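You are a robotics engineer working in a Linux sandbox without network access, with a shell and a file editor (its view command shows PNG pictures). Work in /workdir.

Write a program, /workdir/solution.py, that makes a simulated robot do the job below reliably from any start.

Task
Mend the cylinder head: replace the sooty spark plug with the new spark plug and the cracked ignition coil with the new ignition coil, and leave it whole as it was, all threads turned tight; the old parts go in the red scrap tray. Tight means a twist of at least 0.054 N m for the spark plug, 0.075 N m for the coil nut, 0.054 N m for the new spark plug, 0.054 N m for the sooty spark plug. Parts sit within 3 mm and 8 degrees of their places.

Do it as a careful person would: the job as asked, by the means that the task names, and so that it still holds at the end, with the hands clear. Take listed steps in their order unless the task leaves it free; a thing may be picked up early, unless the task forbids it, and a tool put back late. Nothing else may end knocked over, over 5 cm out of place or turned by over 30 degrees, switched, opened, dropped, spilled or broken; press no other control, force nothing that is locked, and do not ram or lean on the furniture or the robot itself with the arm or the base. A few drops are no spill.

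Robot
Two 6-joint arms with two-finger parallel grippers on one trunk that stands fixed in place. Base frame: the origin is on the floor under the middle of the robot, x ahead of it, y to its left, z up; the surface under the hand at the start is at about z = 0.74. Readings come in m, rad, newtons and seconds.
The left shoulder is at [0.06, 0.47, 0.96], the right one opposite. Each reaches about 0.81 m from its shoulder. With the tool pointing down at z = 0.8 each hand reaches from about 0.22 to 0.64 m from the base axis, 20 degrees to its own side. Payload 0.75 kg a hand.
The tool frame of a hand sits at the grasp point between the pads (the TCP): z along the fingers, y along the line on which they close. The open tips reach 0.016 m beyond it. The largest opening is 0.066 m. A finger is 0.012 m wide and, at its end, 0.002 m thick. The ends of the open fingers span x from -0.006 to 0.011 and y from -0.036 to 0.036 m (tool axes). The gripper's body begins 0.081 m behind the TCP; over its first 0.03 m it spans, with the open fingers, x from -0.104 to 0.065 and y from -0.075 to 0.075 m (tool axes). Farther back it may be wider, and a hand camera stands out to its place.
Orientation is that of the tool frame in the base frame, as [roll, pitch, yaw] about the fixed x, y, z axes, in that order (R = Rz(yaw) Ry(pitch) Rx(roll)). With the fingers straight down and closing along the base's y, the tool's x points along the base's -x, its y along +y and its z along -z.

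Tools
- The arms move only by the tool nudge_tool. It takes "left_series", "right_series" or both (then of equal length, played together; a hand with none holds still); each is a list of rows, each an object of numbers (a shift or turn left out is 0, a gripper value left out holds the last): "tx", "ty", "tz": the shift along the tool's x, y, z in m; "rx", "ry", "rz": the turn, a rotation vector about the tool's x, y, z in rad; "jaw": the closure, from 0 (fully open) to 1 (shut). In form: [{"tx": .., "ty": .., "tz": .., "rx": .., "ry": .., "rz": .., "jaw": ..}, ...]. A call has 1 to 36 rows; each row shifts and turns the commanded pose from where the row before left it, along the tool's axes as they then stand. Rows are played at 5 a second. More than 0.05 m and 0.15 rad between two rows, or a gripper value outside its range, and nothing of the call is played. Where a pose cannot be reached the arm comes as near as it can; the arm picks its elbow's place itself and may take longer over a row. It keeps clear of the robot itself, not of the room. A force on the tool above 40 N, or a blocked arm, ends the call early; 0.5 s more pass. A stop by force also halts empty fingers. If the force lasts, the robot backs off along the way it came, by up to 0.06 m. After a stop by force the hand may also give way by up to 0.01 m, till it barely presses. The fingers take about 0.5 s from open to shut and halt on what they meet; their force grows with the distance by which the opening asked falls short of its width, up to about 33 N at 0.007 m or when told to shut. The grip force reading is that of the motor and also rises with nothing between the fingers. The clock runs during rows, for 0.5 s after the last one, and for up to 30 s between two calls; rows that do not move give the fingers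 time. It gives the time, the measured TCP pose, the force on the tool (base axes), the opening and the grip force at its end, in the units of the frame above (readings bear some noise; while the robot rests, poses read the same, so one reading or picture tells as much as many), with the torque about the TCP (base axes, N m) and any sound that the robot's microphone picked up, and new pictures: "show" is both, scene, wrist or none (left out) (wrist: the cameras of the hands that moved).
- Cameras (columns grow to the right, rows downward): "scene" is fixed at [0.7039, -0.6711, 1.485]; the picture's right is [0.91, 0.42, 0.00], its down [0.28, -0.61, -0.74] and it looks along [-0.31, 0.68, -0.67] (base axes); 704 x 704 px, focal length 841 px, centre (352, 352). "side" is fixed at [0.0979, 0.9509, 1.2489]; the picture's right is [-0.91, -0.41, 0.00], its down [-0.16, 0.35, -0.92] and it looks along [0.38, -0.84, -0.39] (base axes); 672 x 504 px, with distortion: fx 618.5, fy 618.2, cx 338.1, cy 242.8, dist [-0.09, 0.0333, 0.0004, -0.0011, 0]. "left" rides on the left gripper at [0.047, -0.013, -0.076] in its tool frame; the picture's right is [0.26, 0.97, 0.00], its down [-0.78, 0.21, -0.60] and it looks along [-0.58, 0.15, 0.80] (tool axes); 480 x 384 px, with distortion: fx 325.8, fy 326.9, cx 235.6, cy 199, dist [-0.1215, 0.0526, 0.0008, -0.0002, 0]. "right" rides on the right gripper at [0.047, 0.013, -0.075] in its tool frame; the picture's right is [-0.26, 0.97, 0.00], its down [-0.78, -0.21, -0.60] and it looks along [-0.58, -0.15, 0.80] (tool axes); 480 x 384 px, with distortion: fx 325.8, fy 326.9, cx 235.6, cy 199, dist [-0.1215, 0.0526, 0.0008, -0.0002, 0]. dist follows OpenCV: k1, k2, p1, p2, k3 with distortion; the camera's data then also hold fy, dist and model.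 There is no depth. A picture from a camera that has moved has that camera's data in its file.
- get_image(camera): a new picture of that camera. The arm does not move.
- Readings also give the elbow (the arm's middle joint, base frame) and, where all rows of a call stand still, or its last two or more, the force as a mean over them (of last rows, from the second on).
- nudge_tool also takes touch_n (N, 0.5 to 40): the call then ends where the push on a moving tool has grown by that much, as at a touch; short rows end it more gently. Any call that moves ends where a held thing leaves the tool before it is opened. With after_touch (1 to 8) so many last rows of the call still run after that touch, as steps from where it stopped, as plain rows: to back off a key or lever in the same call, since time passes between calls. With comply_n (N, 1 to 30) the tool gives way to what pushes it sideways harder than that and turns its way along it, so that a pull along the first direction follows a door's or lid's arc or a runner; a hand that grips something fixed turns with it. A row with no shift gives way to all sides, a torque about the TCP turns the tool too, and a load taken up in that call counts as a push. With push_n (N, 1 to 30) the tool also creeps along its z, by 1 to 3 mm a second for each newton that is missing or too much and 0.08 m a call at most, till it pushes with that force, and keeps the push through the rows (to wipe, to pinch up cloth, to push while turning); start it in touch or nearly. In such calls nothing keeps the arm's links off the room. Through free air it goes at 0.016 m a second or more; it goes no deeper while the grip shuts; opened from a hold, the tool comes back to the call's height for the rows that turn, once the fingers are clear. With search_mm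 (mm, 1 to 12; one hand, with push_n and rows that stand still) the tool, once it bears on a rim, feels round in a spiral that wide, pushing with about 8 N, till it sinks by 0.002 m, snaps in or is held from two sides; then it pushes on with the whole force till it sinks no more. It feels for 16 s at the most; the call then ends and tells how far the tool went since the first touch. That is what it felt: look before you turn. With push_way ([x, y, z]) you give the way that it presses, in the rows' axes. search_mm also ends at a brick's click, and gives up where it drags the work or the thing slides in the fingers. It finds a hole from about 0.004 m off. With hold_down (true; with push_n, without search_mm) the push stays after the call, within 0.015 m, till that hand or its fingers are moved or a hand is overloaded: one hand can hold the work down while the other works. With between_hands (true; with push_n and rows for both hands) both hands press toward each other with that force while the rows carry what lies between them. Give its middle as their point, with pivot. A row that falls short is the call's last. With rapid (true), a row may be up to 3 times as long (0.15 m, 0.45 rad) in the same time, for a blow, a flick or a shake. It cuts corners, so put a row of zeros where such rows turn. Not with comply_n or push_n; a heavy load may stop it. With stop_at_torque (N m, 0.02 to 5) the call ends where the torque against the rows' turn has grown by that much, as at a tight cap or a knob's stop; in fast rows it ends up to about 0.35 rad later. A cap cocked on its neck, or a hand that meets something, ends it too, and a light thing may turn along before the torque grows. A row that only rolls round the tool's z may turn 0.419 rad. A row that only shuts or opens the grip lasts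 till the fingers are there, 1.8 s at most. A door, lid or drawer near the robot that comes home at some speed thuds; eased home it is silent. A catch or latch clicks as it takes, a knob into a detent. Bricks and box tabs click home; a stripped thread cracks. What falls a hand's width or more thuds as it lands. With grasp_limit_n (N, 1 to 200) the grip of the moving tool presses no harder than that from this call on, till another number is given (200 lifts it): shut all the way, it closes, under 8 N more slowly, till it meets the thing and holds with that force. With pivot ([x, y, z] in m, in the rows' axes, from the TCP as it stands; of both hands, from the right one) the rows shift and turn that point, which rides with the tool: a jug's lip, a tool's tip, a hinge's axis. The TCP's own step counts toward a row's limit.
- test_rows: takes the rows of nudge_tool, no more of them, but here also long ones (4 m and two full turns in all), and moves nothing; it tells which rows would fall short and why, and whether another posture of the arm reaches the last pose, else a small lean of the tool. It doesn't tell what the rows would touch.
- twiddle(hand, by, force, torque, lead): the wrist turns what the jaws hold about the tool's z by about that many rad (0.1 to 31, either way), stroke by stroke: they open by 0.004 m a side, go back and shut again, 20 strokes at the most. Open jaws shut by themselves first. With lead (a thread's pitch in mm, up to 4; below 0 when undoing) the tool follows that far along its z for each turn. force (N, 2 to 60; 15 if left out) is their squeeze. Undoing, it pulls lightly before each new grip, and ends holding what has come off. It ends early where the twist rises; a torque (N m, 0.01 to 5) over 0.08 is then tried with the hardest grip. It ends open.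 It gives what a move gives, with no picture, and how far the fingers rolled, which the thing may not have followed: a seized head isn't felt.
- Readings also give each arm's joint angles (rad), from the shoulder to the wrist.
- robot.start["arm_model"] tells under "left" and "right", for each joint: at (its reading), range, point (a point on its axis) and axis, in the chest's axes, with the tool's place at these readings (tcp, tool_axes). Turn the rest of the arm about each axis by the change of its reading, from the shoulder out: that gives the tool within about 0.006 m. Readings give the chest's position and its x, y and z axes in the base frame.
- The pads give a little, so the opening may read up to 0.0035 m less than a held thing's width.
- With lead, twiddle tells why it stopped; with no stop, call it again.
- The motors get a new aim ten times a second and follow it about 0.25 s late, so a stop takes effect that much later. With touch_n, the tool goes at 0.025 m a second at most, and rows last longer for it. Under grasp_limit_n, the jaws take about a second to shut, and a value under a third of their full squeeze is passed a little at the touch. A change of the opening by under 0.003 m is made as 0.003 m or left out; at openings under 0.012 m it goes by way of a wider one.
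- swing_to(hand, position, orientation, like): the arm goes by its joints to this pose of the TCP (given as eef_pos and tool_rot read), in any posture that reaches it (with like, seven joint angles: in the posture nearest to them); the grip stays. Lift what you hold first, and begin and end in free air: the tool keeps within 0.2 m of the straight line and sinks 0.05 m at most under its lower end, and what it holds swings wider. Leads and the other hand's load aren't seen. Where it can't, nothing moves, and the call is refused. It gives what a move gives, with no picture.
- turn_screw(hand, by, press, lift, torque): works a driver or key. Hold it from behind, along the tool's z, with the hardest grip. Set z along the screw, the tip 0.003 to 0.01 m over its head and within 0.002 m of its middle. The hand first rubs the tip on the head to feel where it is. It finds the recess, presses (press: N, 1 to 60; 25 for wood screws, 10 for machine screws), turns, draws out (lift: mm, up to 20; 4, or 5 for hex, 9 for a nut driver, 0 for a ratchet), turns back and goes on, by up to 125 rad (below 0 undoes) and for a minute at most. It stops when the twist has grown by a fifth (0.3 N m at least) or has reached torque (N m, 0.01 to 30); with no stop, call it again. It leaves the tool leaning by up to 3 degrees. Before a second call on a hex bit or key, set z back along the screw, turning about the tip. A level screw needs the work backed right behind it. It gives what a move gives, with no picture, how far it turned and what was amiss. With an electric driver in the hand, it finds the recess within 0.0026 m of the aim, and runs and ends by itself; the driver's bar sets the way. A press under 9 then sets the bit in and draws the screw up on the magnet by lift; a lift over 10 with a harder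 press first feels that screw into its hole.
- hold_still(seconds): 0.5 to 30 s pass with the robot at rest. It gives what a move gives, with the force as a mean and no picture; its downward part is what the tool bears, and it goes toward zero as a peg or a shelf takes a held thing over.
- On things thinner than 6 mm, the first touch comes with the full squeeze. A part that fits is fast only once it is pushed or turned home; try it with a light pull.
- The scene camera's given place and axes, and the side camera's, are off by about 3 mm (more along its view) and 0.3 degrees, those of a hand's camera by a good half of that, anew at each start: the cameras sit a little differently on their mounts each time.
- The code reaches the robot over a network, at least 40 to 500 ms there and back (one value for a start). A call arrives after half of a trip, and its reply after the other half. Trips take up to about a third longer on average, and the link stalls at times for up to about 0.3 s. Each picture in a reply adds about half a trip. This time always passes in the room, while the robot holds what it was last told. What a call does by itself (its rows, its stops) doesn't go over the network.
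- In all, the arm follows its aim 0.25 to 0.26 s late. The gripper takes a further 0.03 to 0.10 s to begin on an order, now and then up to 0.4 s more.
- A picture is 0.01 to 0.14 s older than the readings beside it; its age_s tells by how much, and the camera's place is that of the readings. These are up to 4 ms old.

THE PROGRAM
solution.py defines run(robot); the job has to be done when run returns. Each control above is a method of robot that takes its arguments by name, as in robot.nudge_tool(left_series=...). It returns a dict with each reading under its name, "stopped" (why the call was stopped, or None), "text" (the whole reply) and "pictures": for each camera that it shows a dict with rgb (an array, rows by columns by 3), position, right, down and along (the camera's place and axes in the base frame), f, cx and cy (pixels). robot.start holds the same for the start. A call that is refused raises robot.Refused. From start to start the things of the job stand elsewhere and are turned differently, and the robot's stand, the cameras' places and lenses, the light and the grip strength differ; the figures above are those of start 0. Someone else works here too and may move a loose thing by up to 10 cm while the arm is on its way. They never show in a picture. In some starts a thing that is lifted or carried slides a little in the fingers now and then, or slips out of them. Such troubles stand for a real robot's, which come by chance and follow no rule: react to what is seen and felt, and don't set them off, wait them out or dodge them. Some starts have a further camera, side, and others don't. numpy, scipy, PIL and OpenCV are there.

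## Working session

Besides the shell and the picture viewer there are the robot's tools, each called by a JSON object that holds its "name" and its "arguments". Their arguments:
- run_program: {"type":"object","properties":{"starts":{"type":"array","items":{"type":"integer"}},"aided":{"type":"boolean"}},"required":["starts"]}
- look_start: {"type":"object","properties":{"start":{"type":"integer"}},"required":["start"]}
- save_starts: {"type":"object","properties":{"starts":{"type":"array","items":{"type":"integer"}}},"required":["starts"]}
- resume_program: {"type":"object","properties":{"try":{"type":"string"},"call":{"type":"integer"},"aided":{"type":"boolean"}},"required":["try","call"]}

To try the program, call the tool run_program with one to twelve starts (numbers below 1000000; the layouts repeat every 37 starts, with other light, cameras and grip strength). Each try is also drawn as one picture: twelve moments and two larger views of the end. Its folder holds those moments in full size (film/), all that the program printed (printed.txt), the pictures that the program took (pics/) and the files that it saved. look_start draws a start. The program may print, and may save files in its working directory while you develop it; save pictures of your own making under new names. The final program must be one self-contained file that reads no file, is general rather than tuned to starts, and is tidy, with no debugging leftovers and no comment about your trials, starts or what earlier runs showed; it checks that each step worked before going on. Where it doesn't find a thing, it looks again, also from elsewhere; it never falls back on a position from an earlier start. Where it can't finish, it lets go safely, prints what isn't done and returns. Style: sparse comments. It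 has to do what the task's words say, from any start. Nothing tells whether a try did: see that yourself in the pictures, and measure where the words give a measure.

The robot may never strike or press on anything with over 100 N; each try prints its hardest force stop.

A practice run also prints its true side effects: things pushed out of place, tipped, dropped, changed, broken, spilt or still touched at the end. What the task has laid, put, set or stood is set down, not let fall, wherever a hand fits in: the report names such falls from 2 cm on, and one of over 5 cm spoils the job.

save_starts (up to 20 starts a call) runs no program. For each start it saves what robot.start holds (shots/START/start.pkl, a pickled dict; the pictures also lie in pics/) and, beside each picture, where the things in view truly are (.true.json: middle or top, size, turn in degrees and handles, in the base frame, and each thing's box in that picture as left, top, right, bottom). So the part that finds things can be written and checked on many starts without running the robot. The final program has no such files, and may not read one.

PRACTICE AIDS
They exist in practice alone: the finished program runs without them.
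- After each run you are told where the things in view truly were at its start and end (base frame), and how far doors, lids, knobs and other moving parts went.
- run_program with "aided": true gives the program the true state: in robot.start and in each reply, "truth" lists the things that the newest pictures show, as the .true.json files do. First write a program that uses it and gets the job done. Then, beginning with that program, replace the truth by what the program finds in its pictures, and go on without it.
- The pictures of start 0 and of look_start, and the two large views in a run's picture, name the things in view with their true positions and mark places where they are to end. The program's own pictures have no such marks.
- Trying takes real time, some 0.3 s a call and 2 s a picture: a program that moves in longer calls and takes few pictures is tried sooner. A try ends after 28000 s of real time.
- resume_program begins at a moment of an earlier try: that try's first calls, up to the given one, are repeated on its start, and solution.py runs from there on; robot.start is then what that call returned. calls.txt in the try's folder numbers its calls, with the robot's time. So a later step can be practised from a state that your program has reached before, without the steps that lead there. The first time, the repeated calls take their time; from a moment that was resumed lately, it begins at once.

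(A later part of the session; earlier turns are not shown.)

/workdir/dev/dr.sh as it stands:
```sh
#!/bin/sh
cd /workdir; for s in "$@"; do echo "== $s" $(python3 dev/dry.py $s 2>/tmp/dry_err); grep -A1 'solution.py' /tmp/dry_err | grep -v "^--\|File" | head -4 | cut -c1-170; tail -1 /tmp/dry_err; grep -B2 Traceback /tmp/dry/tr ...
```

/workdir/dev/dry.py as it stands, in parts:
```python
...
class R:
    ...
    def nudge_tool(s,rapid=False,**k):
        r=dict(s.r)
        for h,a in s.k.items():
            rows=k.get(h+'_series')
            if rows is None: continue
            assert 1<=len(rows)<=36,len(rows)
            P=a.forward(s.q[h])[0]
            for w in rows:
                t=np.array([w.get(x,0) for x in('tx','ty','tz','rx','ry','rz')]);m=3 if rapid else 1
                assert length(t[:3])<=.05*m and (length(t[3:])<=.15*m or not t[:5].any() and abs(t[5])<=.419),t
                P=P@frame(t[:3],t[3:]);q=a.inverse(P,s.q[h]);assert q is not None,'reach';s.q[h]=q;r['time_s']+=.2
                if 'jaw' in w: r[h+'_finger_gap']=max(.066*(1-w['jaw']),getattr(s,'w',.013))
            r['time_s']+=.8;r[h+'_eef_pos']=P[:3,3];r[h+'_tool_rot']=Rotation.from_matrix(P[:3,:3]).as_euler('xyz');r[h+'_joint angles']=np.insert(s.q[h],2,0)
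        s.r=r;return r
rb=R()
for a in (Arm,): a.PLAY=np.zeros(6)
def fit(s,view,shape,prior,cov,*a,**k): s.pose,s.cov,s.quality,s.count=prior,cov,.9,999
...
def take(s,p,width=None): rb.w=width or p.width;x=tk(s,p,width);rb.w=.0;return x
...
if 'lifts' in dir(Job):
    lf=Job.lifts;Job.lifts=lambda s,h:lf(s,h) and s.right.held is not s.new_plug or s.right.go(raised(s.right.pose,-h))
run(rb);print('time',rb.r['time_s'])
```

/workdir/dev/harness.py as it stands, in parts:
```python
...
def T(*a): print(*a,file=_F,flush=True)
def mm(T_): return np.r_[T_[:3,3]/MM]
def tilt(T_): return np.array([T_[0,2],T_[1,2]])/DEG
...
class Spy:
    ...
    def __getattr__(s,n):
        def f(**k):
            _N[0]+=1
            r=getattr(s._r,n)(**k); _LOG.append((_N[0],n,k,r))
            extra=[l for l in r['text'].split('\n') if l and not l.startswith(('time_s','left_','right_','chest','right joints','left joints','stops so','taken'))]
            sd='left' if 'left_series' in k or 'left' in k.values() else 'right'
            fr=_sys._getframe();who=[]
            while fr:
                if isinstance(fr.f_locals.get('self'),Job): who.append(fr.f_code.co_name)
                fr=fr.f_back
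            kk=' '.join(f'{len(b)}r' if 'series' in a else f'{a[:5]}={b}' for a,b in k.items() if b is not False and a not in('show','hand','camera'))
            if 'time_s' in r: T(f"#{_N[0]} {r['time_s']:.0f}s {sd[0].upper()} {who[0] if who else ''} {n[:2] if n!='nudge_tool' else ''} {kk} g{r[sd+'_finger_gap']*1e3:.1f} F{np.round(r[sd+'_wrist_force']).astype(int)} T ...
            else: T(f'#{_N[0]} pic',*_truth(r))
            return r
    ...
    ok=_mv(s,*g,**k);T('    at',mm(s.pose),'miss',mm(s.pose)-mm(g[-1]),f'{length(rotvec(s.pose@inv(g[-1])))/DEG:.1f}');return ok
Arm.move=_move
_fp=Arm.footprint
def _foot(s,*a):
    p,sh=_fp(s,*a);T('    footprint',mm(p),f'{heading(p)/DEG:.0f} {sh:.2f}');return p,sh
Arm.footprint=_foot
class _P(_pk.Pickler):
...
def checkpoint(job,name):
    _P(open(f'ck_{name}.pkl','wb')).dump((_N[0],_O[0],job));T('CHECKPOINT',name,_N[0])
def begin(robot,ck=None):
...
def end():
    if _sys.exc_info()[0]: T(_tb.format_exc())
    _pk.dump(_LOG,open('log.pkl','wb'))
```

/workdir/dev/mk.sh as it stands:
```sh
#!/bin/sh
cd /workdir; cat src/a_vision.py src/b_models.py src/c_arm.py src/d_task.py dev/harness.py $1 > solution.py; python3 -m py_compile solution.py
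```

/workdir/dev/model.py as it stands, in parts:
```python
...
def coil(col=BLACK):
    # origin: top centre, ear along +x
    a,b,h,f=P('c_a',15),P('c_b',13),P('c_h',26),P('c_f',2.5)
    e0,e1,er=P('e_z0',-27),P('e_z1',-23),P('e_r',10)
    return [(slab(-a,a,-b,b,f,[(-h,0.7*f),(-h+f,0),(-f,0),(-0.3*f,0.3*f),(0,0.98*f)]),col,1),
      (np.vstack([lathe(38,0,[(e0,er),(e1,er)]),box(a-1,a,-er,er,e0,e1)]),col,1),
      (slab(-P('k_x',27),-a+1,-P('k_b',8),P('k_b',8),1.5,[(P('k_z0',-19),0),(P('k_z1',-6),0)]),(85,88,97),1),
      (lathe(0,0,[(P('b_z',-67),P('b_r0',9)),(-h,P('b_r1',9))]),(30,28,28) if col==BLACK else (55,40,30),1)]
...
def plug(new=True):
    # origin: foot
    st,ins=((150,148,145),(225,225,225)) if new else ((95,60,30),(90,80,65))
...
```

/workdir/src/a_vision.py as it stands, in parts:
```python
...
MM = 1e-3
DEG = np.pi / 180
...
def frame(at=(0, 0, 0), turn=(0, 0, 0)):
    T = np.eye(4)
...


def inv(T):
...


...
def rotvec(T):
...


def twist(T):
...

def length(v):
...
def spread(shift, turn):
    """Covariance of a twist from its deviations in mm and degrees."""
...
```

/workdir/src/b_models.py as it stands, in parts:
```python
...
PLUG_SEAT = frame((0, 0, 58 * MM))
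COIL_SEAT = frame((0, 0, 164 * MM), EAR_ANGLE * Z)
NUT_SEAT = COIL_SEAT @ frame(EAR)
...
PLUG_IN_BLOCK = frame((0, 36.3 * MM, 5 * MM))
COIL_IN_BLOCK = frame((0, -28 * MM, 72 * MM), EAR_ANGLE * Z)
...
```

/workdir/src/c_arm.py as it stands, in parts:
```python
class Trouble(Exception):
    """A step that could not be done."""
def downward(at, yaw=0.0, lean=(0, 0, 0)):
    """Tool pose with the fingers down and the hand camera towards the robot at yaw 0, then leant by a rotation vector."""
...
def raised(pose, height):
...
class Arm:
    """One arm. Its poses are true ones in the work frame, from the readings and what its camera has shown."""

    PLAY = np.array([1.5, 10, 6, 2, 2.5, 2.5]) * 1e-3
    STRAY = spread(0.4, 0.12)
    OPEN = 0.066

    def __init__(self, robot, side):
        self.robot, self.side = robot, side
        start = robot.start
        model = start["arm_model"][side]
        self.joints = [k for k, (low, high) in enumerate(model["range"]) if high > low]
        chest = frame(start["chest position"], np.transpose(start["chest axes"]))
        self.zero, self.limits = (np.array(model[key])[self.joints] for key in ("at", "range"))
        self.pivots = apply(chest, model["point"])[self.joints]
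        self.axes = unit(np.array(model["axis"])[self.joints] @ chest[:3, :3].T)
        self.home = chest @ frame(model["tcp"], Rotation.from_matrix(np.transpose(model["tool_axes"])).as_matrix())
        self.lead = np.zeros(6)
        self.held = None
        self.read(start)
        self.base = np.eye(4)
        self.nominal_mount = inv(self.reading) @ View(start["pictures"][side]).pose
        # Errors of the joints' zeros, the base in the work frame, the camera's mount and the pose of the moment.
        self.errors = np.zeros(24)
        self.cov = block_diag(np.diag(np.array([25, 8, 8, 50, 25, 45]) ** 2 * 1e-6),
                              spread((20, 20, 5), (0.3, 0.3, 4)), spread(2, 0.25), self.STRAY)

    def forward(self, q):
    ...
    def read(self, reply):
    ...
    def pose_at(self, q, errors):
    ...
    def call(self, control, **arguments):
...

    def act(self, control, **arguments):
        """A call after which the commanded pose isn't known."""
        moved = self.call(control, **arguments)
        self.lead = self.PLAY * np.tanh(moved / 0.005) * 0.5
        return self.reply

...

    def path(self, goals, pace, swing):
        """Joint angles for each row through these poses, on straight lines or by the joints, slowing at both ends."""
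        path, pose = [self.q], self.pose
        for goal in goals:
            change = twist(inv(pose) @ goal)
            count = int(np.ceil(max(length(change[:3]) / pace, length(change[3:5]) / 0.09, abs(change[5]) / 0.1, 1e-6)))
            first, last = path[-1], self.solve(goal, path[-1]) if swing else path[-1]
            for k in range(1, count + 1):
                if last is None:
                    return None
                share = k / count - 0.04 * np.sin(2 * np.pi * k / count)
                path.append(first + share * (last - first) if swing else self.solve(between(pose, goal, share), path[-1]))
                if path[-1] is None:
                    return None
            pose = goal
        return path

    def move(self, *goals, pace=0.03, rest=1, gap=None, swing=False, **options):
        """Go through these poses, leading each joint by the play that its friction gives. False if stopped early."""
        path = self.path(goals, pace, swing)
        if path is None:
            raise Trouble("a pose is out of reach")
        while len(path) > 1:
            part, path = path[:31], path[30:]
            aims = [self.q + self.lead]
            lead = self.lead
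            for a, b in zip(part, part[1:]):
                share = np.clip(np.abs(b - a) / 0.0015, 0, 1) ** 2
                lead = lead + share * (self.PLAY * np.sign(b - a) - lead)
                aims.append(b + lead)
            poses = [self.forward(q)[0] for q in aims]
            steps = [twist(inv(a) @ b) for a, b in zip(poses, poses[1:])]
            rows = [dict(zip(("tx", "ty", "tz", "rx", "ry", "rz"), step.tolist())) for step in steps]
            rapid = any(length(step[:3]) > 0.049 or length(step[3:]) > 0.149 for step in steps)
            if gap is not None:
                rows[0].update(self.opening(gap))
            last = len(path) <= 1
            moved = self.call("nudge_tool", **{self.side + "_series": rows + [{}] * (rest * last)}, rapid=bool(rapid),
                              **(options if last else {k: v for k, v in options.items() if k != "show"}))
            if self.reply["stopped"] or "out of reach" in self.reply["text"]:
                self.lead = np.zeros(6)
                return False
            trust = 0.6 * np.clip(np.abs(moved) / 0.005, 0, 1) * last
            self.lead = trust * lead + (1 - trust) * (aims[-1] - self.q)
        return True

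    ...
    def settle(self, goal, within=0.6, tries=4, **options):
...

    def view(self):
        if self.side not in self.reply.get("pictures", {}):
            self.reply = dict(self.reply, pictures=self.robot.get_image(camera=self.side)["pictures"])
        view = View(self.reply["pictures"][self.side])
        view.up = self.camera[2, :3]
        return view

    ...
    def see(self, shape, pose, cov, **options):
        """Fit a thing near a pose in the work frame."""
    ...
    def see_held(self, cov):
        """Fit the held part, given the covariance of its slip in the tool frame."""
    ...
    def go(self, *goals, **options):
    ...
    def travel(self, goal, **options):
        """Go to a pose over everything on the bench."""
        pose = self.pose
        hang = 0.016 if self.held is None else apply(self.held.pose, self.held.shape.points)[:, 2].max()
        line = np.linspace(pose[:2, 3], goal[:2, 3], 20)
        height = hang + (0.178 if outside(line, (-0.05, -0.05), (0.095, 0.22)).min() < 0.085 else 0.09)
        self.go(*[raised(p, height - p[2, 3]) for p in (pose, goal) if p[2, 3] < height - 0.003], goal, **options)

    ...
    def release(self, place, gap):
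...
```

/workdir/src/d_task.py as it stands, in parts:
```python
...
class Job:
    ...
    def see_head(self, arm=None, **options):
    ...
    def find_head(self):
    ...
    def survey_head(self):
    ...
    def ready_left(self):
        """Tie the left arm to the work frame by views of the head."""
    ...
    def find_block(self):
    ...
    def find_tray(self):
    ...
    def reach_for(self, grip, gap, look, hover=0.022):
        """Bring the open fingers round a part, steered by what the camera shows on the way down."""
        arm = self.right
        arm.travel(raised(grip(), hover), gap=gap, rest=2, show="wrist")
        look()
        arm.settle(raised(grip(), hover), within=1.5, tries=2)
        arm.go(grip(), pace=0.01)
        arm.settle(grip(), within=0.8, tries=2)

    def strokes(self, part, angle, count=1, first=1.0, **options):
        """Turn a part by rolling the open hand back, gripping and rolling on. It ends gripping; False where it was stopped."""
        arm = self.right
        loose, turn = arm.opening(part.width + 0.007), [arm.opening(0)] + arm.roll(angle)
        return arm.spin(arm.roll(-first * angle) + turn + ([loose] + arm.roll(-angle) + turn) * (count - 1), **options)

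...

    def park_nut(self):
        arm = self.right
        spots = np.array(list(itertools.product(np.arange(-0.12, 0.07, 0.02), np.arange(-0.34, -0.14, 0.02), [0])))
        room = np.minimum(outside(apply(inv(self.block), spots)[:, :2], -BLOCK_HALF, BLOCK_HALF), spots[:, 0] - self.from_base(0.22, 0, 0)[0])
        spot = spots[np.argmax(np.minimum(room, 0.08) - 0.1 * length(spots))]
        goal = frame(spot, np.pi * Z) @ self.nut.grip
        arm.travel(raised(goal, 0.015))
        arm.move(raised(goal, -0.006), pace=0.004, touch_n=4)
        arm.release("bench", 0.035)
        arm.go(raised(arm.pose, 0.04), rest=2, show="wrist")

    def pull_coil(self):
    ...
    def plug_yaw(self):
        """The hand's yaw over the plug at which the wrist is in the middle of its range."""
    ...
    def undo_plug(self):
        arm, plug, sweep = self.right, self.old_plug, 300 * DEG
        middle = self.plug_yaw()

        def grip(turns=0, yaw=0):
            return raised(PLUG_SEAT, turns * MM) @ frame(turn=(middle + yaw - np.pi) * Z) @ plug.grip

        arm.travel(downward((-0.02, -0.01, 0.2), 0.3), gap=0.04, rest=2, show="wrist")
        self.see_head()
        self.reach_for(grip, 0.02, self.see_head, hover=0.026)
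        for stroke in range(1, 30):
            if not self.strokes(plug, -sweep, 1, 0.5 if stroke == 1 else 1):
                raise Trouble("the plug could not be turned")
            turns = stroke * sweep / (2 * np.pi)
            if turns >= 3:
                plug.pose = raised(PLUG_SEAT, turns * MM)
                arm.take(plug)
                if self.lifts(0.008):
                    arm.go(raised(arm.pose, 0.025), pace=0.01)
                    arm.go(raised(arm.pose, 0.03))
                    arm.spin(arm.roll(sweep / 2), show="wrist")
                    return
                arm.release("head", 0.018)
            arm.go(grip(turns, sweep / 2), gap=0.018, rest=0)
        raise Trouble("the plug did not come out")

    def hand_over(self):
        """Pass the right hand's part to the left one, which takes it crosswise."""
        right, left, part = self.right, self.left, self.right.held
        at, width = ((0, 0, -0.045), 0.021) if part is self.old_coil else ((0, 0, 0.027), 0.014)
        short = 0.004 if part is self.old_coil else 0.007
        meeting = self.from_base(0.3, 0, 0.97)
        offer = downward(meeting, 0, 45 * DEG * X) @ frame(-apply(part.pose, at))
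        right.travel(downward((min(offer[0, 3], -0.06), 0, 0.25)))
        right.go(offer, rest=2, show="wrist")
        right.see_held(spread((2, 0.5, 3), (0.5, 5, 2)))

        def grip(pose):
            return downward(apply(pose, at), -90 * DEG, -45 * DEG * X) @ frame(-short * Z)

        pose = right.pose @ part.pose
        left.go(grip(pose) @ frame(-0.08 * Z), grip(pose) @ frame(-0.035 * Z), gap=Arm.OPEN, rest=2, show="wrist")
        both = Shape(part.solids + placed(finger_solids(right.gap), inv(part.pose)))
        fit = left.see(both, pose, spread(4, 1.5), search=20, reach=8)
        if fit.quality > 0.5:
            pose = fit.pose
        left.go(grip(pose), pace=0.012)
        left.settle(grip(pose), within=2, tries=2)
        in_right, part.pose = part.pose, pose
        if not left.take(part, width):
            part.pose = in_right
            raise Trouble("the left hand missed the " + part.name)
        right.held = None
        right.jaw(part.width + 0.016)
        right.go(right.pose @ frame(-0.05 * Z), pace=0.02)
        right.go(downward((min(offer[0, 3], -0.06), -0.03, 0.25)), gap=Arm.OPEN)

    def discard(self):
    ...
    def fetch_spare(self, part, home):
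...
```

```bash
cd /workdir; cp -r src /tmp/src_011; python3 - <<'E'
import re
s=open('src/c_arm.py').read()
s=s.replace("""    PLAY = np.array([1.5, 10, 6, 2, 2.5, 2.5]) * 1e-3
""","")
s=s.replace("""        self.lead = np.zeros(6)
        self.held = None""","""        # How far each joint's command is ahead of it, in units of its play, and the way in which it last ran.
        self.slack = self.way = np.zeros(6)
        self.held = None""")
a=s.index("    def act(self");b=s.index("    def path(self")
s=s[:a]+'''    def play(self, q):
        """By how much friction keeps each joint behind its command. It grows with the load."""
        lever = np.abs(self.forward(q)[1][2]).clip(0.1)
        return np.array([1.3, 26 * lever[1], 22 * lever[2], 2, 3.5, 3]) * 1e-3

    def opening(self, gap):
        return {"jaw": float(np.clip(1 - gap / self.OPEN, 0, 1))}

    @staticmethod
    def roll(angle, pace=0.415):
        count = int(np.ceil(abs(angle) / pace - 1e-9))
        return [{"rz": float(angle / max(count, 1))}] * count

    def spin(self, rows, **options):
        """Rows that only roll the hand and work the jaws. False if stopped early."""
        moved = self.call("nudge_tool", **{self.side + "_series": rows}, **options)
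        moved[5] -= sum(row.get("rz", 0) for row in rows)
        free = not self.reply["stopped"]
        self.slack = free * (self.slack - moved / self.play(self.q))
        self.way = free * self.way * (np.abs(moved) < 0.003)
        return free

    def jaw(self, gap, **options):
        self.spin([self.opening(gap)], **options)

'''+s[b:]
a=s.index("    def move(self");b=s.index("    def view(self")
s=s[:a]+'''    def command(self, aims, rest=1, gap=None, **options):
        """Send the rows that take the joints' commands through these angles. False if stopped early."""
        poses = [self.forward(q)[0] for q in [self.q + self.slack * self.play(self.q), *aims]]
        steps = [twist(inv(a) @ b) for a, b in zip(poses, poses[1:])]
        rows = [dict(zip(("tx", "ty", "tz", "rx", "ry", "rz"), step.tolist())) for step in steps]
        if gap is not None:
            rows[0].update(self.opening(gap))
        rapid = any(length(step[:3]) > 0.049 or length(step[3:]) > 0.149 for step in steps)
        self.call("nudge_tool", **{self.side + "_series": rows + [{}] * rest}, rapid=bool(rapid), **options)
        free = not self.reply["stopped"] and "out of reach" not in self.reply["text"]
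        self.slack = free * (aims[-1] - self.q) / self.play(self.q)
        self.way = free * self.way
        return free

    def follow(self, path, **options):
        """Go through these joint angles, taking up a joint's play wherever it turns round."""
        slack = first = self.slack
        low = np.where(self.way < 0, slack, np.minimum(slack, -1))
        high = np.where(self.way > 0, slack, np.maximum(slack, 1))
        aims = []
        for a, b in zip(path, path[1:]):
            slack = np.clip(slack + (b - a) / 0.001, low, high)
            aims.append(b + slack * self.play(b))
        if not self.command(aims, **options):
            return False
        way = (slack == high).astype(int) - (slack == low)
        ran = (self.q - path[max(len(path) - 5, 0)]) * way
        self.way = np.where(ran > 0.002, way, self.way * (slack == first))
        self.slack = np.where(ran > 0.025, way, self.slack)
        return True

    def move(self, *goals, pace=0.03, swing=False, show="none", **options):
        """Go through these poses. False if stopped early."""
        path = self.path(goals, pace, swing)
        if path is None:
            raise Trouble("a pose is out of reach")
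        while len(path) > 33:
            if not self.follow(path[:25], **options):
                return False
            path = [self.q] + path[25:]
        return self.follow(path, show=show, **options)

    def ease(self):
        """Stop pushing or pulling."""
        self.command([self.q], rest=0)
        self.way = np.zeros(6)

    def miss(self, goal):
        return np.r_[goal[:3, 3] - self.pose[:3, 3], rotvec(goal @ inv(self.pose))]

    def trim(self, goal, within=0.5, ahead=0.0):
        """Bring a point ahead of the TCP over its goal with the waist and the wrist alone, as they have little play."""
        weights = np.array([1, 1, 0, 0.01, 0.01, 0.05]) / MM
        point = frame(ahead * Z)
        for _ in range(3):
            def miss(q):
                pose, wanted = self.pose_at(q, self.errors) @ point, goal @ point
                return weights * np.r_[wanted[:3, 3] - pose[:3, 3], rotvec(wanted @ inv(pose))]
            now, light = miss(self.q), np.eye(6)[[0, 3, 4, 5]]
            slope = np.array([now - miss(self.q + 1e-5 * e) for e in light]).T / 1e-5
            step = np.linalg.lstsq(slope, now, rcond=None)[0]
            if length(slope @ step) < within or not self.follow([self.q, self.q + step @ light]):
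                break

    def descend(self, goal, **options):
        """Go down to a pose in two stages, so that the heavy joints needn't turn round to correct it."""
        if self.miss(goal)[2] < -0.008:
            self.go(raised(goal, 0.004), pace=0.01)
        self.go(goal, pace=0.004, **options)

'''+s[b:]
s=s.replace("self.go(*[raised(p, height - p[2, 3]) for p in (pose, goal) if p[2, 3] < height - 0.003], goal, **options)","self.go(*[raised(p, height - p[2, 3]) for p in (pose, goal) if p[2, 3] < height - 0.003], goal, **options)")
open('src/c_arm.py','w').write(s)

s=open('src/d_task.py').read()
s=s.replace("""        arm.settle(raised(grip(), hover), within=1.5, tries=2)
        arm.go(grip(), pace=0.01)
        arm.settle(grip(), within=0.8, tries=2)
""","""        if length(arm.miss(grip())[:2]) > 0.003:
            arm.go(raised(grip(), hover - 0.003), rest=2, show="wrist")
            look()
        arm.trim(grip(), within=1.5)
        arm.descend(grip())
        arm.trim(grip())
""")
a=s.index("    def strokes(self");b=s.index("    def park_nut(self")
s=s[:a]+'''    def strokes(self, part, angle, count=1, **options):
        """Turn a part: open, roll back, grip and roll on. It ends gripping; False where it was stopped."""
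        arm = self.right
        return arm.spin(([arm.opening(part.width + 0.006)] + arm.roll(-angle) + [arm.opening(0)] + arm.roll(angle)) * count, **options)

    def lifts(self, height=0.007):
        """Pull lightly at what the fingers grip; True where it comes along."""
        arm = self.right
        start = arm.pose
        arm.move(raised(start, height), pace=0.004, rest=2)
        if arm.pose[2, 3] - start[2, 3] > 0.55 * height and arm.reply["right_mean force"][2] > -8:
            return True
        arm.ease()
        return False

    def undo_nut(self):
        arm, nut, sweep = self.right, self.nut, 47 * DEG

        def grip(turns=0, yaw=-5 * DEG):
            return raised(NUT_SEAT, min(turns * 1.25, 7) * MM) @ frame(turn=yaw * Z) @ nut.grip

        self.reach_for(grip, 0.02, self.see_head)
        arm.spin([arm.opening(0)] + arm.roll(-sweep / 2 - 5 * DEG, 0.15))
        for turns in range(1, 12):
            if not self.strokes(nut, -sweep, 6):
                arm.jaw(0.019)
                arm.go(grip(turns - 0.5, sweep / 2))
                continue
            if turns >= 5:
                nut.pose = raised(NUT_SEAT, min(turns * 1.25, 7) * MM)
                arm.take(nut)
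                if self.lifts():
                    return
                arm.release("head", 0.019)
            else:
                arm.jaw(0.019)
            arm.go(grip(turns, sweep / 2))
            arm.trim(grip(turns, sweep / 2), within=0.8)
        raise Trouble("the nut did not come off")

'''+s[b:]
s=s.replace("""        for stroke in range(1, 30):
            if not self.strokes(plug, -sweep, 1, 0.5 if stroke == 1 else 1):
                raise Trouble("the plug could not be turned")
            turns = stroke * sweep / (2 * np.pi)
            if turns >= 3:""","""        arm.spin([arm.opening(0)] + arm.roll(-0.3, 0.1))
        arm.spin(arm.roll(0.3 - sweep / 2))
        for stroke in range(1, 20):
            if not self.strokes(plug, -sweep):
                raise Trouble("the plug could not be turned")
            turns = (stroke + 0.5) * sweep / (2 * np.pi)
            if turns >= 2:""")
s=s.replace("if self.lifts(0.008):","if self.lifts():")
s=s.replace("""                arm.release("head", 0.018)
            arm.go(grip(turns, sweep / 2), gap=0.018, rest=0)""","""                arm.release("head", 0.018)
            else:
                arm.jaw(0.018)
            arm.go(grip(turns, sweep / 2))""")
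s=s.replace("((0, 0, -0.045), 0.021)","((0, 0, -0.045), 0.018)")
s=s.replace("""        left.go(grip(pose), pace=0.012)
        left.settle(grip(pose), within=2, tries=2)
""","""        left.go(grip(pose) @ frame(-0.006 * Z), pace=0.012)
        left.go(grip(pose), pace=0.006)
""")
open('src/d_task.py','w').write(s)

s=open('dev/harness.py').read()
s=s.replace("Arm.move=_move","""Arm.move=_move
_tr=Arm.trim
def _trim(s,g,**k):
    _tr(s,g,**k);T('    trim miss',mm(s.pose)-mm(g),f'{length(rotvec(s.pose@inv(g)))/DEG:.1f}')
Arm.trim=_trim""")
s=s.replace("""T{r[sd+'_ft_torque'][2]}",""","""T{r[sd+'_ft_torque'][2]}"+(f" z{r[sd+'_eef_pos'][2]*1e3-740:.1f} r{r[sd+'_joint angles'][6]:.2f}" if any('rz' in w and len(w)==1 for w in k.get(sd+'_series',[])) else ''),""")
s=s.replace("""extra=[l for l in""","""extra=[l[:90] for l in""")
open('dev/harness.py','w').write(s)
s=open('dev/dry.py').read()
s=s.replace("for a in (Arm,): a.PLAY=np.zeros(6)","Arm.play=lambda s,q:np.full(6,1e-6)")
s=s.replace("lambda s,h:lf(s,h)","lambda s,h=.007:lf(s,h)")
s=s.replace("r=dict(s.r)\n","r=dict(s.r);r['right_mean force']=r['left_mean force']=[0,0,0]\n")
open('dev/dry.py','w').write(s)
E
cat > dev/x.py <<'E'
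def lag(arm): return float(arm.slack[5]*3e-3*7)
def screw_plug(job):
    arm=job.right;plug=job.new_plug
    arm.see_held(spread((2,.5,2),(.5,4,.1)))
    mid=job.plug_yaw();sweep=300*DEG
    def goal(z,yaw=0): return frame((0,0,z),(mid+yaw-np.pi)*Z)@inv(plug.pose)
    arm.travel(goal(.085),rest=2,show='wrist');job.see_head();arm.see_held(spread((1,.5,1),(.5,2,.1)))
    T('in hand',mm(plug.pose),tilt(plug.pose))
    arm.descend(goal(.072),rest=2,show='wrist');job.see_head();arm.trim(goal(.072),ahead=.065)
    checkpoint(job,'plugover')
    arm.move(goal(.058),pace=.002,touch_n=5,rest=2,show='wrist');T('plug at',mm(arm.pose@plug.pose));job.see_head()
    arm.move(raised(arm.pose,-.002),rest=2);arm.spin(arm.roll(sweep/2));T('plug at',mm(arm.pose@plug.pose))
    for i in range(3):
        if not job.lifts(): break
        T('not engaged')
        arm.move(goal(.058,0),pace=.002,touch_n=5,rest=2);arm.move(raised(arm.pose,-.003*(i+1)),rest=2);arm.spin(arm.roll(-sweep/2));arm.spin(arm.roll(sweep));T('plug at',mm(arm.pose@plug.pose))
    z=arm.pose[2,3];arm.release('head',.018)
    for i in range(16):
        arm.go(downward((0,0,max(z-.001*i,.123)),mid-sweep/2))
        if not job.strokes(plug,sweep,stop_at_torque=.08): break
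        T('lag',lag(arm));arm.jaw(.018)
    for i in range(4): arm.spin([{'rz':0.02},{},{}]);T('lag',lag(arm))
    arm.jaw(.018);arm.go(raised(arm.pose,.05));arm.spin(arm.roll(-arm.q[5]));plug.pose=PLUG_SEAT
def push_coil(job):
    arm=job.right;coil=job.new_coil
    arm.see_held(spread((2,.5,2),(.5,4,1)))
    def goal(z): return raised(COIL_SEAT,z)@inv(coil.pose)
    arm.travel(goal(.046),rest=2,show='wrist');job.see_head();arm.see_held(spread((1,.5,1),(.5,2,1)))
    T('in hand',mm(coil.pose),tilt(coil.pose))
    arm.descend(goal(.036),rest=2,show='wrist');job.see_head();arm.trim(goal(.036),ahead=.06)
    checkpoint(job,'coilover')
    arm.move(goal(.015),pace=.004,touch_n=8,rest=2,show='wrist');job.see_head();arm.trim(goal(.015),ahead=.02)
    for z in (.008,.002,-.002,-.004,-.004):
        arm.move(goal(z),pace=.003,rest=2);T('coil at',mm(arm.pose@coil.pose))
    arm.ease();arm.release('head',.046);coil.pose=COIL_SEAT;arm.go(raised(arm.pose,.04),rest=2,show='wrist');job.see_head()
def fit_nut(job):
    arm=job.right;nut=job.nut;sweep=47*DEG
    def look():
        fit=arm.see(nut.shape,nut.pose,spread((4,4,.5),(.1,.1,.1)),search=20,reach=6)
        if fit.quality>.4: nut.pose=frame((*fit.pose[:2,3],0),np.pi*Z)
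    nut.pose=frame((*nut.pose[:2,3],0),np.pi*Z)
    arm.travel(raised(nut.pose@nut.grip,.08),gap=.05,pace=.04,rest=2,show='wrist');look()
    job.reach_for(lambda:nut.pose@nut.grip,.035,look)
    arm.take(nut);arm.go(raised(arm.pose,.03),rest=2,show='wrist');arm.see_held(spread((2,.5,2),(.5,4,.1)))
    def goal(z,yaw=0): return raised(NUT_SEAT,z)@frame(turn=yaw*Z)@inv(nut.pose)
    arm.travel(goal(.025),rest=2,show='wrist');job.see_head();arm.see_held(spread((1,.5,1),(.5,2,.1)))
    T('in hand',mm(nut.pose),tilt(nut.pose))
    arm.descend(goal(.014,sweep/2),rest=2,show='wrist');job.see_head();arm.trim(goal(.014,sweep/2),ahead=.019)
    checkpoint(job,'nutover')
    arm.move(goal(0,sweep/2),pace=.002,touch_n=5,rest=2,show='wrist');T('nut at',mm(arm.pose@nut.pose))
    arm.move(raised(arm.pose,-.002),rest=2);arm.spin(arm.roll(sweep));T('nut at',mm(arm.pose@nut.pose))
    arm.release('head',.019)
    def grip(z): return raised(NUT_SEAT,z)@frame(turn=-sweep/2*Z)@nut.grip
    for i in range(10):
        arm.go(grip(max(.007-.00125*(i+.5),0)));arm.trim(grip(0),within=.8)
        if not job.strokes(nut,sweep,6,stop_at_torque=.1): break
        arm.jaw(.019)
    for i in range(3): arm.spin([{'rz':0.02},{},{}]);T('lag',lag(arm))
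    arm.jaw(.019);arm.go(raised(arm.pose,.04),rest=2,show='wrist');nut.pose=NUT_SEAT;job.see_head()
def run(robot):
    job=begin(robot);arm=job.right
    try:
        job.find_head()
        job.survey_head();job.find_block();job.ready_left();job.find_tray()
        checkpoint(job,'a');job.undo_nut();arm.see_held(spread((2,.5,2),(.5,4,.1)));checkpoint(job,'b');job.park_nut()
        checkpoint(job,'c');job.pull_coil();checkpoint(job,'d');job.hand_over();job.discard()
        checkpoint(job,'e');job.undo_plug();checkpoint(job,'f');job.hand_over();job.discard()
        checkpoint(job,'g');arm.go(downward((-.02,-.01,.17),.3),rest=2,show='wrist');job.see_head();arm.go(downward((0,0,.17),-.6),rest=2,show='wrist');job.see_head()
        job.fetch_spare(job.new_plug,PLUG_IN_BLOCK);screw_plug(job)
        checkpoint(job,'h');job.fetch_spare(job.new_coil,COIL_IN_BLOCK);push_coil(job);checkpoint(job,'i')
        fit_nut(job)
    finally: end()
E
sh dev/mk.sh dev/x.py; sh dev/dr.sh 10 23 8 1
```

```text
== 10 time 552.3999999999934
== 23 time 554.799999999994
== 8 time 555.7999999999942
== 1 time 550.9999999999932
```

{"name": "run_program", "arguments": {"starts": [10,23,8,1], "aided": true}}

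```text
start 10: the program crashed; ended at 262 s after 86 calls; force stops 0; side effects: none; picture: runs/012_start10/film.png
truly, at the start (base frame, m): cylinder head middle [0.405, -0.155, 0.814], turned -90.0 degrees; spark plug middle [0.383, -0.073, 0.834], turned -90.0 degrees; ignition coil middle [0.378, -0.076, 0.871], turned -90.0 degrees; coil nut middle [0.352, -0.095, 0.886], turned -90.0 degrees; spark plug middle [0.383, -0.155, 0.834], turned -90.0 degrees; ignition coil middle [0.378, -0.158, 0.871], turned -90.0 degrees; coil nut middle [0.352, -0.177, 0.886], turned -90.0 degrees; new spark plug middle [0.394, -0.34, 0.781], turned -114.0 degrees; new ignition coil middle [0.362, -0.399, 0.778], turned -114.0 degrees; coil nut middle [0.352, -0.259, 0.886], turned -90.0 degrees; sooty spark plug middle [0.383, -0.237, 0.834], turned -90.0 degrees; cracked ignition coil middle [0.378, -0.24, 0.871], turned -90.0 degrees; red scrap tray top [0.34, 0.125, 0.744], turned -90.0 degrees; red scrap tray middle [0.34, 0.125, 0.755], turned -90.0 degrees; spares block middle [0.379, -0.372, 0.754], turned -114.0 degrees; leaflet middle [0.637, 0.187, 0.873], turned -80.0 degrees
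truly, at the end (base frame, m): cylinder head middle [0.405, -0.155, 0.814], turned -90.0 degrees; spark plug middle [0.383, -0.073, 0.834], turned -90.0 degrees; ignition coil middle [0.378, -0.076, 0.871], turned -90.0 degrees; coil nut middle [0.352, -0.095, 0.886], turned -90.0 degrees; spark plug middle [0.383, -0.155, 0.834], turned -90.0 degrees; ignition coil middle [0.378, -0.158, 0.871], turned -90.0 degrees; coil nut middle [0.352, -0.177, 0.886], turned -90.0 degrees; new spark plug middle [0.393, -0.339, 0.781], turned -115.0 degrees; new ignition coil middle [0.362, -0.399, 0.778], turned -114.0 degrees; coil nut middle [0.311, -0.294, 0.748], turned -51.0 degrees; sooty spark plug middle [0.383, -0.237, 0.834], turned -90.0 degrees; cracked ignition coil middle [0.378, -0.24, 0.871], turned -90.0 degrees; red scrap tray top [0.34, 0.125, 0.744], turned -90.0 degrees; spares block middle [0.379, -0.373, 0.754], turned -114.0 degrees; red scrap tray middle [0.34, 0.125, 0.755], turned -90.0 degrees; leaflet middle [0.637, 0.187, 0.873], turned -80.0 degrees
Traceback (most recent call last):
  File "solution.py", line 1157, in run
    checkpoint(job,'a');job.undo_nut();arm.see_held(spread((2,.5,2),(.5,4,.1)));checkpoint(job,'b');job.park_nut()
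                                       ~~~~~~~~~~~~^^^^^^^^^^^^^^^^^^^^^^^^^^^^
  File "solution.py", line 658, in see_held
    grip = inv(part.pose) @ frame(0.012 * Z)
               ^^^^^^^^^
AttributeError: 'NoneType' object has no attribute 'pose'

start 23: the program crashed; ended at 319 s after 128 calls; force stops 0; side effects: head plug old is still touched; picture: runs/012_start23/film.png
truly, at the start (base frame, m): cylinder head middle [0.505, -0.055, 0.814], turned -90.0 degrees; spark plug middle [0.483, 0.027, 0.834], turned -90.0 degrees; ignition coil middle [0.478, 0.024, 0.871], turned -90.0 degrees; coil nut middle [0.452, 0.005, 0.886], turned -90.0 degrees; spark plug middle [0.483, -0.055, 0.834], turned -90.0 degrees; ignition coil middle [0.478, -0.058, 0.871], turned -90.0 degrees; coil nut middle [0.452, -0.077, 0.886], turned -90.0 degrees; new spark plug middle [0.331, -0.17, 0.781], turned -98.0 degrees; new ignition coil middle [0.317, -0.235, 0.778], turned -98.0 degrees; coil nut middle [0.452, -0.159, 0.886], turned -90.0 degrees; sooty spark plug middle [0.483, -0.137, 0.834], turned -90.0 degrees; cracked ignition coil middle [0.478, -0.14, 0.871], turned -90.0 degrees; red scrap tray top [0.44, 0.225, 0.744], turned -90.0 degrees; red scrap tray middle [0.44, 0.225, 0.755], turned -90.0 degrees; spares block middle [0.326, -0.206, 0.754], turned -98.0 degrees; leaflet middle [0.691, 0.271, 0.873], turned -75.0 degrees
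truly, at the end (base frame, m): cylinder head middle [0.505, -0.055, 0.814], turned -90.0 degrees; spark plug middle [0.483, 0.027, 0.834], turned -90.0 degrees; ignition coil middle [0.478, 0.024, 0.871], turned -90.0 degrees; coil nut middle [0.452, 0.005, 0.886], turned -90.0 degrees; spark plug middle [0.483, -0.055, 0.834], turned -90.0 degrees; ignition coil middle [0.478, -0.058, 0.871], turned -90.0 degrees; coil nut middle [0.452, -0.077, 0.886], turned -90.0 degrees; new spark plug middle [0.331, -0.17, 0.781], turned -98.0 degrees; new ignition coil middle [0.317, -0.235, 0.778], turned -98.0 degrees; coil nut middle [0.489, -0.297, 0.745], turned 171.0 degrees; sooty spark plug middle [0.483, -0.137, 0.835], turned 152.0 degrees; cracked ignition coil middle [0.441, 0.261, 0.76], turned -140.0 degrees; red scrap tray top [0.44, 0.225, 0.744], turned -90.0 degrees; spares block middle [0.326, -0.206, 0.754], turned -98.0 degrees; red scrap tray middle [0.44, 0.225, 0.755], turned -90.0 degrees; leaflet middle [0.691, 0.271, 0.873], turned -75.0 degrees
Traceback (most recent call last):
  File "solution.py", line 1159, in run
    checkpoint(job,'e');job.undo_plug();checkpoint(job,'f');job.hand_over();job.discard()
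                        ~~~~~~~~~~~~~^^
  File "solution.py", line 937, in undo_plug
    raise Trouble("the plug could not be turned")
<run_path>.Trouble: the plug could not be turned

start 8: the program ran to its end; ended at 725 s after 286 calls; force stops 0; side effects: none; picture: runs/012_start8/film.png
truly, at the start (base frame, m): cylinder head middle [0.405, 0.045, 0.814], turned -90.0 degrees; spark plug middle [0.383, 0.127, 0.834], turned -90.0 degrees; ignition coil middle [0.378, 0.124, 0.871], turned -90.0 degrees; coil nut middle [0.352, 0.105, 0.886], turned -90.0 degrees; spark plug middle [0.383, 0.045, 0.834], turned -90.0 degrees; ignition coil middle [0.378, 0.042, 0.871], turned -90.0 degrees; coil nut middle [0.352, 0.023, 0.886], turned -90.0 degrees; new spark plug middle [0.435, -0.151, 0.781], turned -117.0 degrees; new ignition coil middle [0.4, -0.208, 0.778], turned -117.0 degrees; coil nut middle [0.352, -0.059, 0.886], turned -90.0 degrees; sooty spark plug middle [0.383, -0.037, 0.834], turned -90.0 degrees; cracked ignition coil middle [0.378, -0.04, 0.871], turned -90.0 degrees; red scrap tray top [0.34, 0.325, 0.744], turned -90.0 degrees; spares block middle [0.418, -0.183, 0.754], turned -117.0 degrees; red scrap tray middle [0.34, 0.325, 0.755], turned -90.0 degrees
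truly, at the end (base frame, m): cylinder head middle [0.405, 0.045, 0.814], turned -90.0 degrees; spark plug middle [0.383, 0.127, 0.834], turned -90.0 degrees; ignition coil middle [0.378, 0.124, 0.871], turned -90.0 degrees; coil nut middle [0.352, 0.105, 0.886], turned -90.0 degrees; spark plug middle [0.383, 0.045, 0.834], turned -90.0 degrees; ignition coil middle [0.378, 0.042, 0.871], turned -90.0 degrees; coil nut middle [0.352, 0.023, 0.886], turned -90.0 degrees; new spark plug middle [0.383, -0.037, 0.834], turned -71.0 degrees; new ignition coil middle [0.378, -0.039, 0.872], turned -89.0 degrees; coil nut middle [0.352, -0.059, 0.887], turned -44.0 degrees; sooty spark plug middle [0.34, 0.293, 0.751], turned -141.0 degrees; cracked ignition coil middle [0.338, 0.363, 0.76], turned -139.0 degrees; red scrap tray top [0.338, 0.323, 0.744], turned -91.0 degrees; spares block middle [0.416, -0.187, 0.754], turned -117.0 degrees; red scrap tray middle [0.338, 0.323, 0.755], turned -91.0 degrees; leaflet middle [0.603, 0.409, 0.873], turned -96.0 degrees

start 1: the program ran to its end; ended at 782 s after 309 calls; force stops 0; side effects: none; picture: runs/012_start1/film.png
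truly, at the start (base frame, m): cylinder head middle [0.405, -0.055, 0.814], turned -90.0 degrees; spark plug middle [0.383, 0.027, 0.834], turned -90.0 degrees; ignition coil middle [0.378, 0.024, 0.871], turned -90.0 degrees; coil nut middle [0.352, 0.005, 0.886], turned -90.0 degrees; spark plug middle [0.383, -0.055, 0.834], turned -90.0 degrees; ignition coil middle [0.378, -0.058, 0.871], turned -90.0 degrees; coil nut middle [0.352, -0.077, 0.886], turned -90.0 degrees; new spark plug middle [0.437, -0.315, 0.781], turned -124.0 degrees; new ignition coil middle [0.396, -0.367, 0.778], turned -124.0 degrees; coil nut middle [0.352, -0.159, 0.886], turned -90.0 degrees; sooty spark plug middle [0.383, -0.137, 0.834], turned -90.0 degrees; cracked ignition coil middle [0.378, -0.14, 0.871], turned -90.0 degrees; red scrap tray top [0.34, 0.225, 0.744], turned -90.0 degrees; red scrap tray middle [0.34, 0.225, 0.755], turned -90.0 degrees; spares block middle [0.417, -0.344, 0.754], turned -124.0 degrees; leaflet middle [0.618, 0.12, 0.873], turned -89.0 degrees
truly, at the end (base frame, m): cylinder head middle [0.405, -0.055, 0.814], turned -90.0 degrees; spark plug middle [0.383, 0.027, 0.834], turned -90.0 degrees; ignition coil middle [0.378, 0.024, 0.871], turned -90.0 degrees; coil nut middle [0.352, 0.005, 0.886], turned -90.0 degrees; spark plug middle [0.383, -0.055, 0.834], turned -90.0 degrees; ignition coil middle [0.378, -0.058, 0.871], turned -90.0 degrees; coil nut middle [0.352, -0.077, 0.886], turned -90.0 degrees; new spark plug middle [0.383, -0.137, 0.834], turned -74.0 degrees; new ignition coil middle [0.378, -0.14, 0.871], turned -90.0 degrees; coil nut middle [0.352, -0.159, 0.886], turned -22.0 degrees; sooty spark plug middle [0.334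, 0.187, 0.751], turned -142.0 degrees; cracked ignition coil middle [0.343, 0.264, 0.76], turned -140.0 degrees; red scrap tray top [0.34, 0.225, 0.744], turned -90.0 degrees; spares block middle [0.416, -0.345, 0.754], turned -124.0 degrees; red scrap tray middle [0.34, 0.225, 0.755], turned -90.0 degrees; leaflet middle [0.618, 0.12, 0.873], turned -89.0 degrees
```

```bash
cd /workdir
sed -n '/CHECKPOINT a/,$p' runs/012_start10/trace.txt | grep -v "^    \(at\|trim\)" | cut -c1-170 | head -80
```

```text
CHECKPOINT a 18
#19 53s R reach_for  9r g20.1 F[0 0 2] T0.01
    fit59 n797 q0.78 d [ 0.5  0.   0.2 -0.  -0.1 -0.1]
#20 54s R reach_for  2r g20.1 F[0 0 0] T-0.01
#21 56s R reach_for  2r g20.1 F[0 0 0] T-0.02
#22 57s R reach_for  3r g20.1 F[1 0 1] T0.03
#23 58s R reach_for  3r g20.1 F[0 0 2] T-0.03
#24 60s R undo_nut  5r g11.9 F[1 0 8] T-0.02 z159.1 r-0.41 CN<-31,-22,146 y-62 t0>
#25 74s R strokes  36r g14.9 F[-1 -1  4] T-0.02 z157.1 r-0.41 CN<-31,-22,147 y178 t0>
#26 75s R undo_nut  1r g18.8 F[-1 -2  1] T0.01
#27 76s R undo_nut  2r g18.8 F[ 0  0 -2] T-0.02
#28 78s R undo_nut  2r g18.8 F[ 0  0 -1] T-0.02
#29 79s R undo_nut  2r g18.8 F[ 1  0 -2] T-0.01
#30 92s R strokes  36r g12.2 F[ 0  2 -1] T-0.02 z161.1 r-0.41 CN<-31,-22,148 y58 t0>
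#31 93s R undo_nut  1r g19.1 F[ 0  0 -1] T0.0
#32 94s R undo_nut  2r g19.1 F[2 1 0] T0.01
#33 96s R undo_nut  2r g19.1 F[ 2  0 -2] T0.03
#34 108s R strokes  36r g12.2 F[2 0 0] T-0.05 z161.1 r-0.40 CN<-31,-22,149 y-57 t0>
#35 110s R undo_nut  1r g19.1 F[0 1 0] T-0.02
#36 111s R undo_nut  2r g19.1 F[-2  0 -1] T0.02
#37 112s R undo_nut  2r g19.1 F[ 0 -1  0] T0.0
#38 113s R undo_nut  2r g19.1 F[-1 -1 -1] T0.06
#39 114s R undo_nut  2r g19.1 F[-1 -2  0] T-0.03
#40 127s R strokes  36r g11.9 F[-2 -1  2] T-0.01 z163.0 r-0.40 CN<-31,-22,150 y177 t0>
#41 128s R undo_nut  1r g19.1 F[1 1 0] T0.03
#42 130s R undo_nut  2r g19.1 F[ 2  2 -1] T0.03
#43 141s R strokes  36r g12.2 F[1 1 0] T-0.03 z162.6 r-0.41 CN<-31,-22,150 y9 t0>
#44 142s R undo_nut  1r g12.2 F[1 0 0] T-0.02
#45 144s R lifts  4r g11.9 F[  4   2 -15] T-0.03 CN<-31,-22,150 y7 t0>
#46 145s R lifts  1r g11.9 F[0 0 0] T-0.02 CN<-31,-22,150 y6 t0>
#47 146s R undo_nut  1r g18.8 F[-1 -1  1] T-0.02
#48 148s R undo_nut  2r g18.8 F[ 0 -1 -1] T0.01
#49 149s R undo_nut  2r g18.8 F[0 0 0] T0.04
#50 161s R strokes  36r g13.9 F[-1 -1  1] T-0.01 z166.2 r-0.40 CN<-31,-22,151 y-149 t0>
#51 162s R undo_nut  1r g13.9 F[-2 -2  0] T-0.04
#52 164s R lifts  4r g13.9 F[  8   6 -16] T-0.03
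#53 165s R lifts  1r g13.9 F[0 1 0] T-0.02
#54 166s R undo_nut  1r g18.8 F[0 0 0] T-0.01
#55 167s R undo_nut  2r g18.8 F[2 1 0] T0.03
#56 179s R strokes  36r g13.2 F[1 1 1] T-0.01 z165.0 r-0.41 CN<-31,-22,152 y38 t0>
#57 180s R undo_nut  1r g13.2 F[0 1 0] T-0.03 CN<-31,-22,152 y39 t0>
#58 182s R lifts  4r g11.9 F[  4   3 -15] T-0.07 CN<-31,-22,152 y51 t0>
#59 183s R lifts  1r g11.9 F[ 1  3 -1] T-0.03 CN<-31,-22,152 y52 t0>
#60 184s R undo_nut  1r g19.1 F[0 0 0] T0.03
#61 185s R undo_nut  2r g19.1 F[-1 -1 -1] T-0.02
#62 187s R undo_nut  2r g19.1 F[-2 -1  0] T0.02
#63 188s R undo_nut  2r g19.1 F[-1 -1  0] T-0.01
#64 200s R strokes  36r g13.9 F[-2 -2  6] T0.02 z164.3 r-0.39 CN<-31,-22,152 y-94 t0>
#65 202s R undo_nut  1r g13.9 F[-1 -1  4] T-0.04
#66 203s R lifts  4r g13.9 F[  7   4 -20] T0.03
#67 204s R lifts  1r g13.9 F[1 2 0] T0.01
#68 205s R undo_nut  1r g18.8 F[ 0 -1  0] T0.01
#69 207s R undo_nut  2r g18.8 F[2 2 0] T-0.02
#70 208s R undo_nut  2r g18.8 F[ 1  0 -2] T0.0
#71 209s R undo_nut  2r g18.8 F[ 1  2 -1] T-0.01
#72 221s R strokes  36r g15.5 F[1 0 0] T0.01 z164.4 r-0.40 CN<-31,-21,153 y144 t1>
#73 222s R undo_nut  1r g15.5 F[0 1 0] T0.03 CN<-31,-22,153 y144 t1>
#74 224s R lifts  4r g15.5 F[ 0  0 -3] T-0.01 CN<-33,-23,156 y144 t1>
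#75 225s R lifts  1r g15.5 F[0 0 0] T-0.03 CN<-32,-24,156 y144 t1>
#76 226s R undo_nut  1r g18.5 F[0 0 0] T0.01 NSP<10,-102,41 y-115 t0> CN<-72,-57,8 y-51 t94> SB<-4,-136,14 y-114 t0>
#77 228s R undo_nut  2r g18.5 F[0 1 2] T0.0 CN<-72,-57,8 y-51 t93>
#78 229s R undo_nut  2r g18.5 F[0 0 1] T-0.01
#79 230s R undo_nut  2r g18.5 F[0 0 2] T0.01
#80 231s R undo_nut  2r g18.5 F[0 0 0] T0.01
#81 244s R strokes  36r g0.0 F[0 1 3] T0.01 z164.1 r-0.38 stopped in row 36 (right hand): the held thing left the tool; the commanded pose is now th
#82 245s R undo_nut  1r g19.1 F[0 0 0] T0.0
#83 246s R undo_nut  2r g19.1 F[ 0  0 -1] T0.03
#84 259s R strokes  36r g0.0 F[ 0 -1 -1] T0.04 z167.9 r-0.41
#85 260s R undo_nut  1r g0.0 F[ 0  1 -1] T0.0
#86 262s R lifts  4r g0.0 F[ 0  1 -2] T0.0
Traceback (most recent call last):
  File "solution.py", line 1157, in run
    checkpoint(job,'a');job.undo_nut();arm.see_held(spread((2,.5,2),(.5,4,.1)));checkpoint(job,'b');job.park_nut()
                                       ~~~~~~~~~~~~^^^^^^^^^^^^^^^^^^^^^^^^^^^^
  File "solution.py", line 658, in see_held
    grip = inv(part.pose) @ frame(0.012 * Z)
               ^^^^^^^^^
AttributeError: 'NoneType' object has no attribute 'pose'
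```

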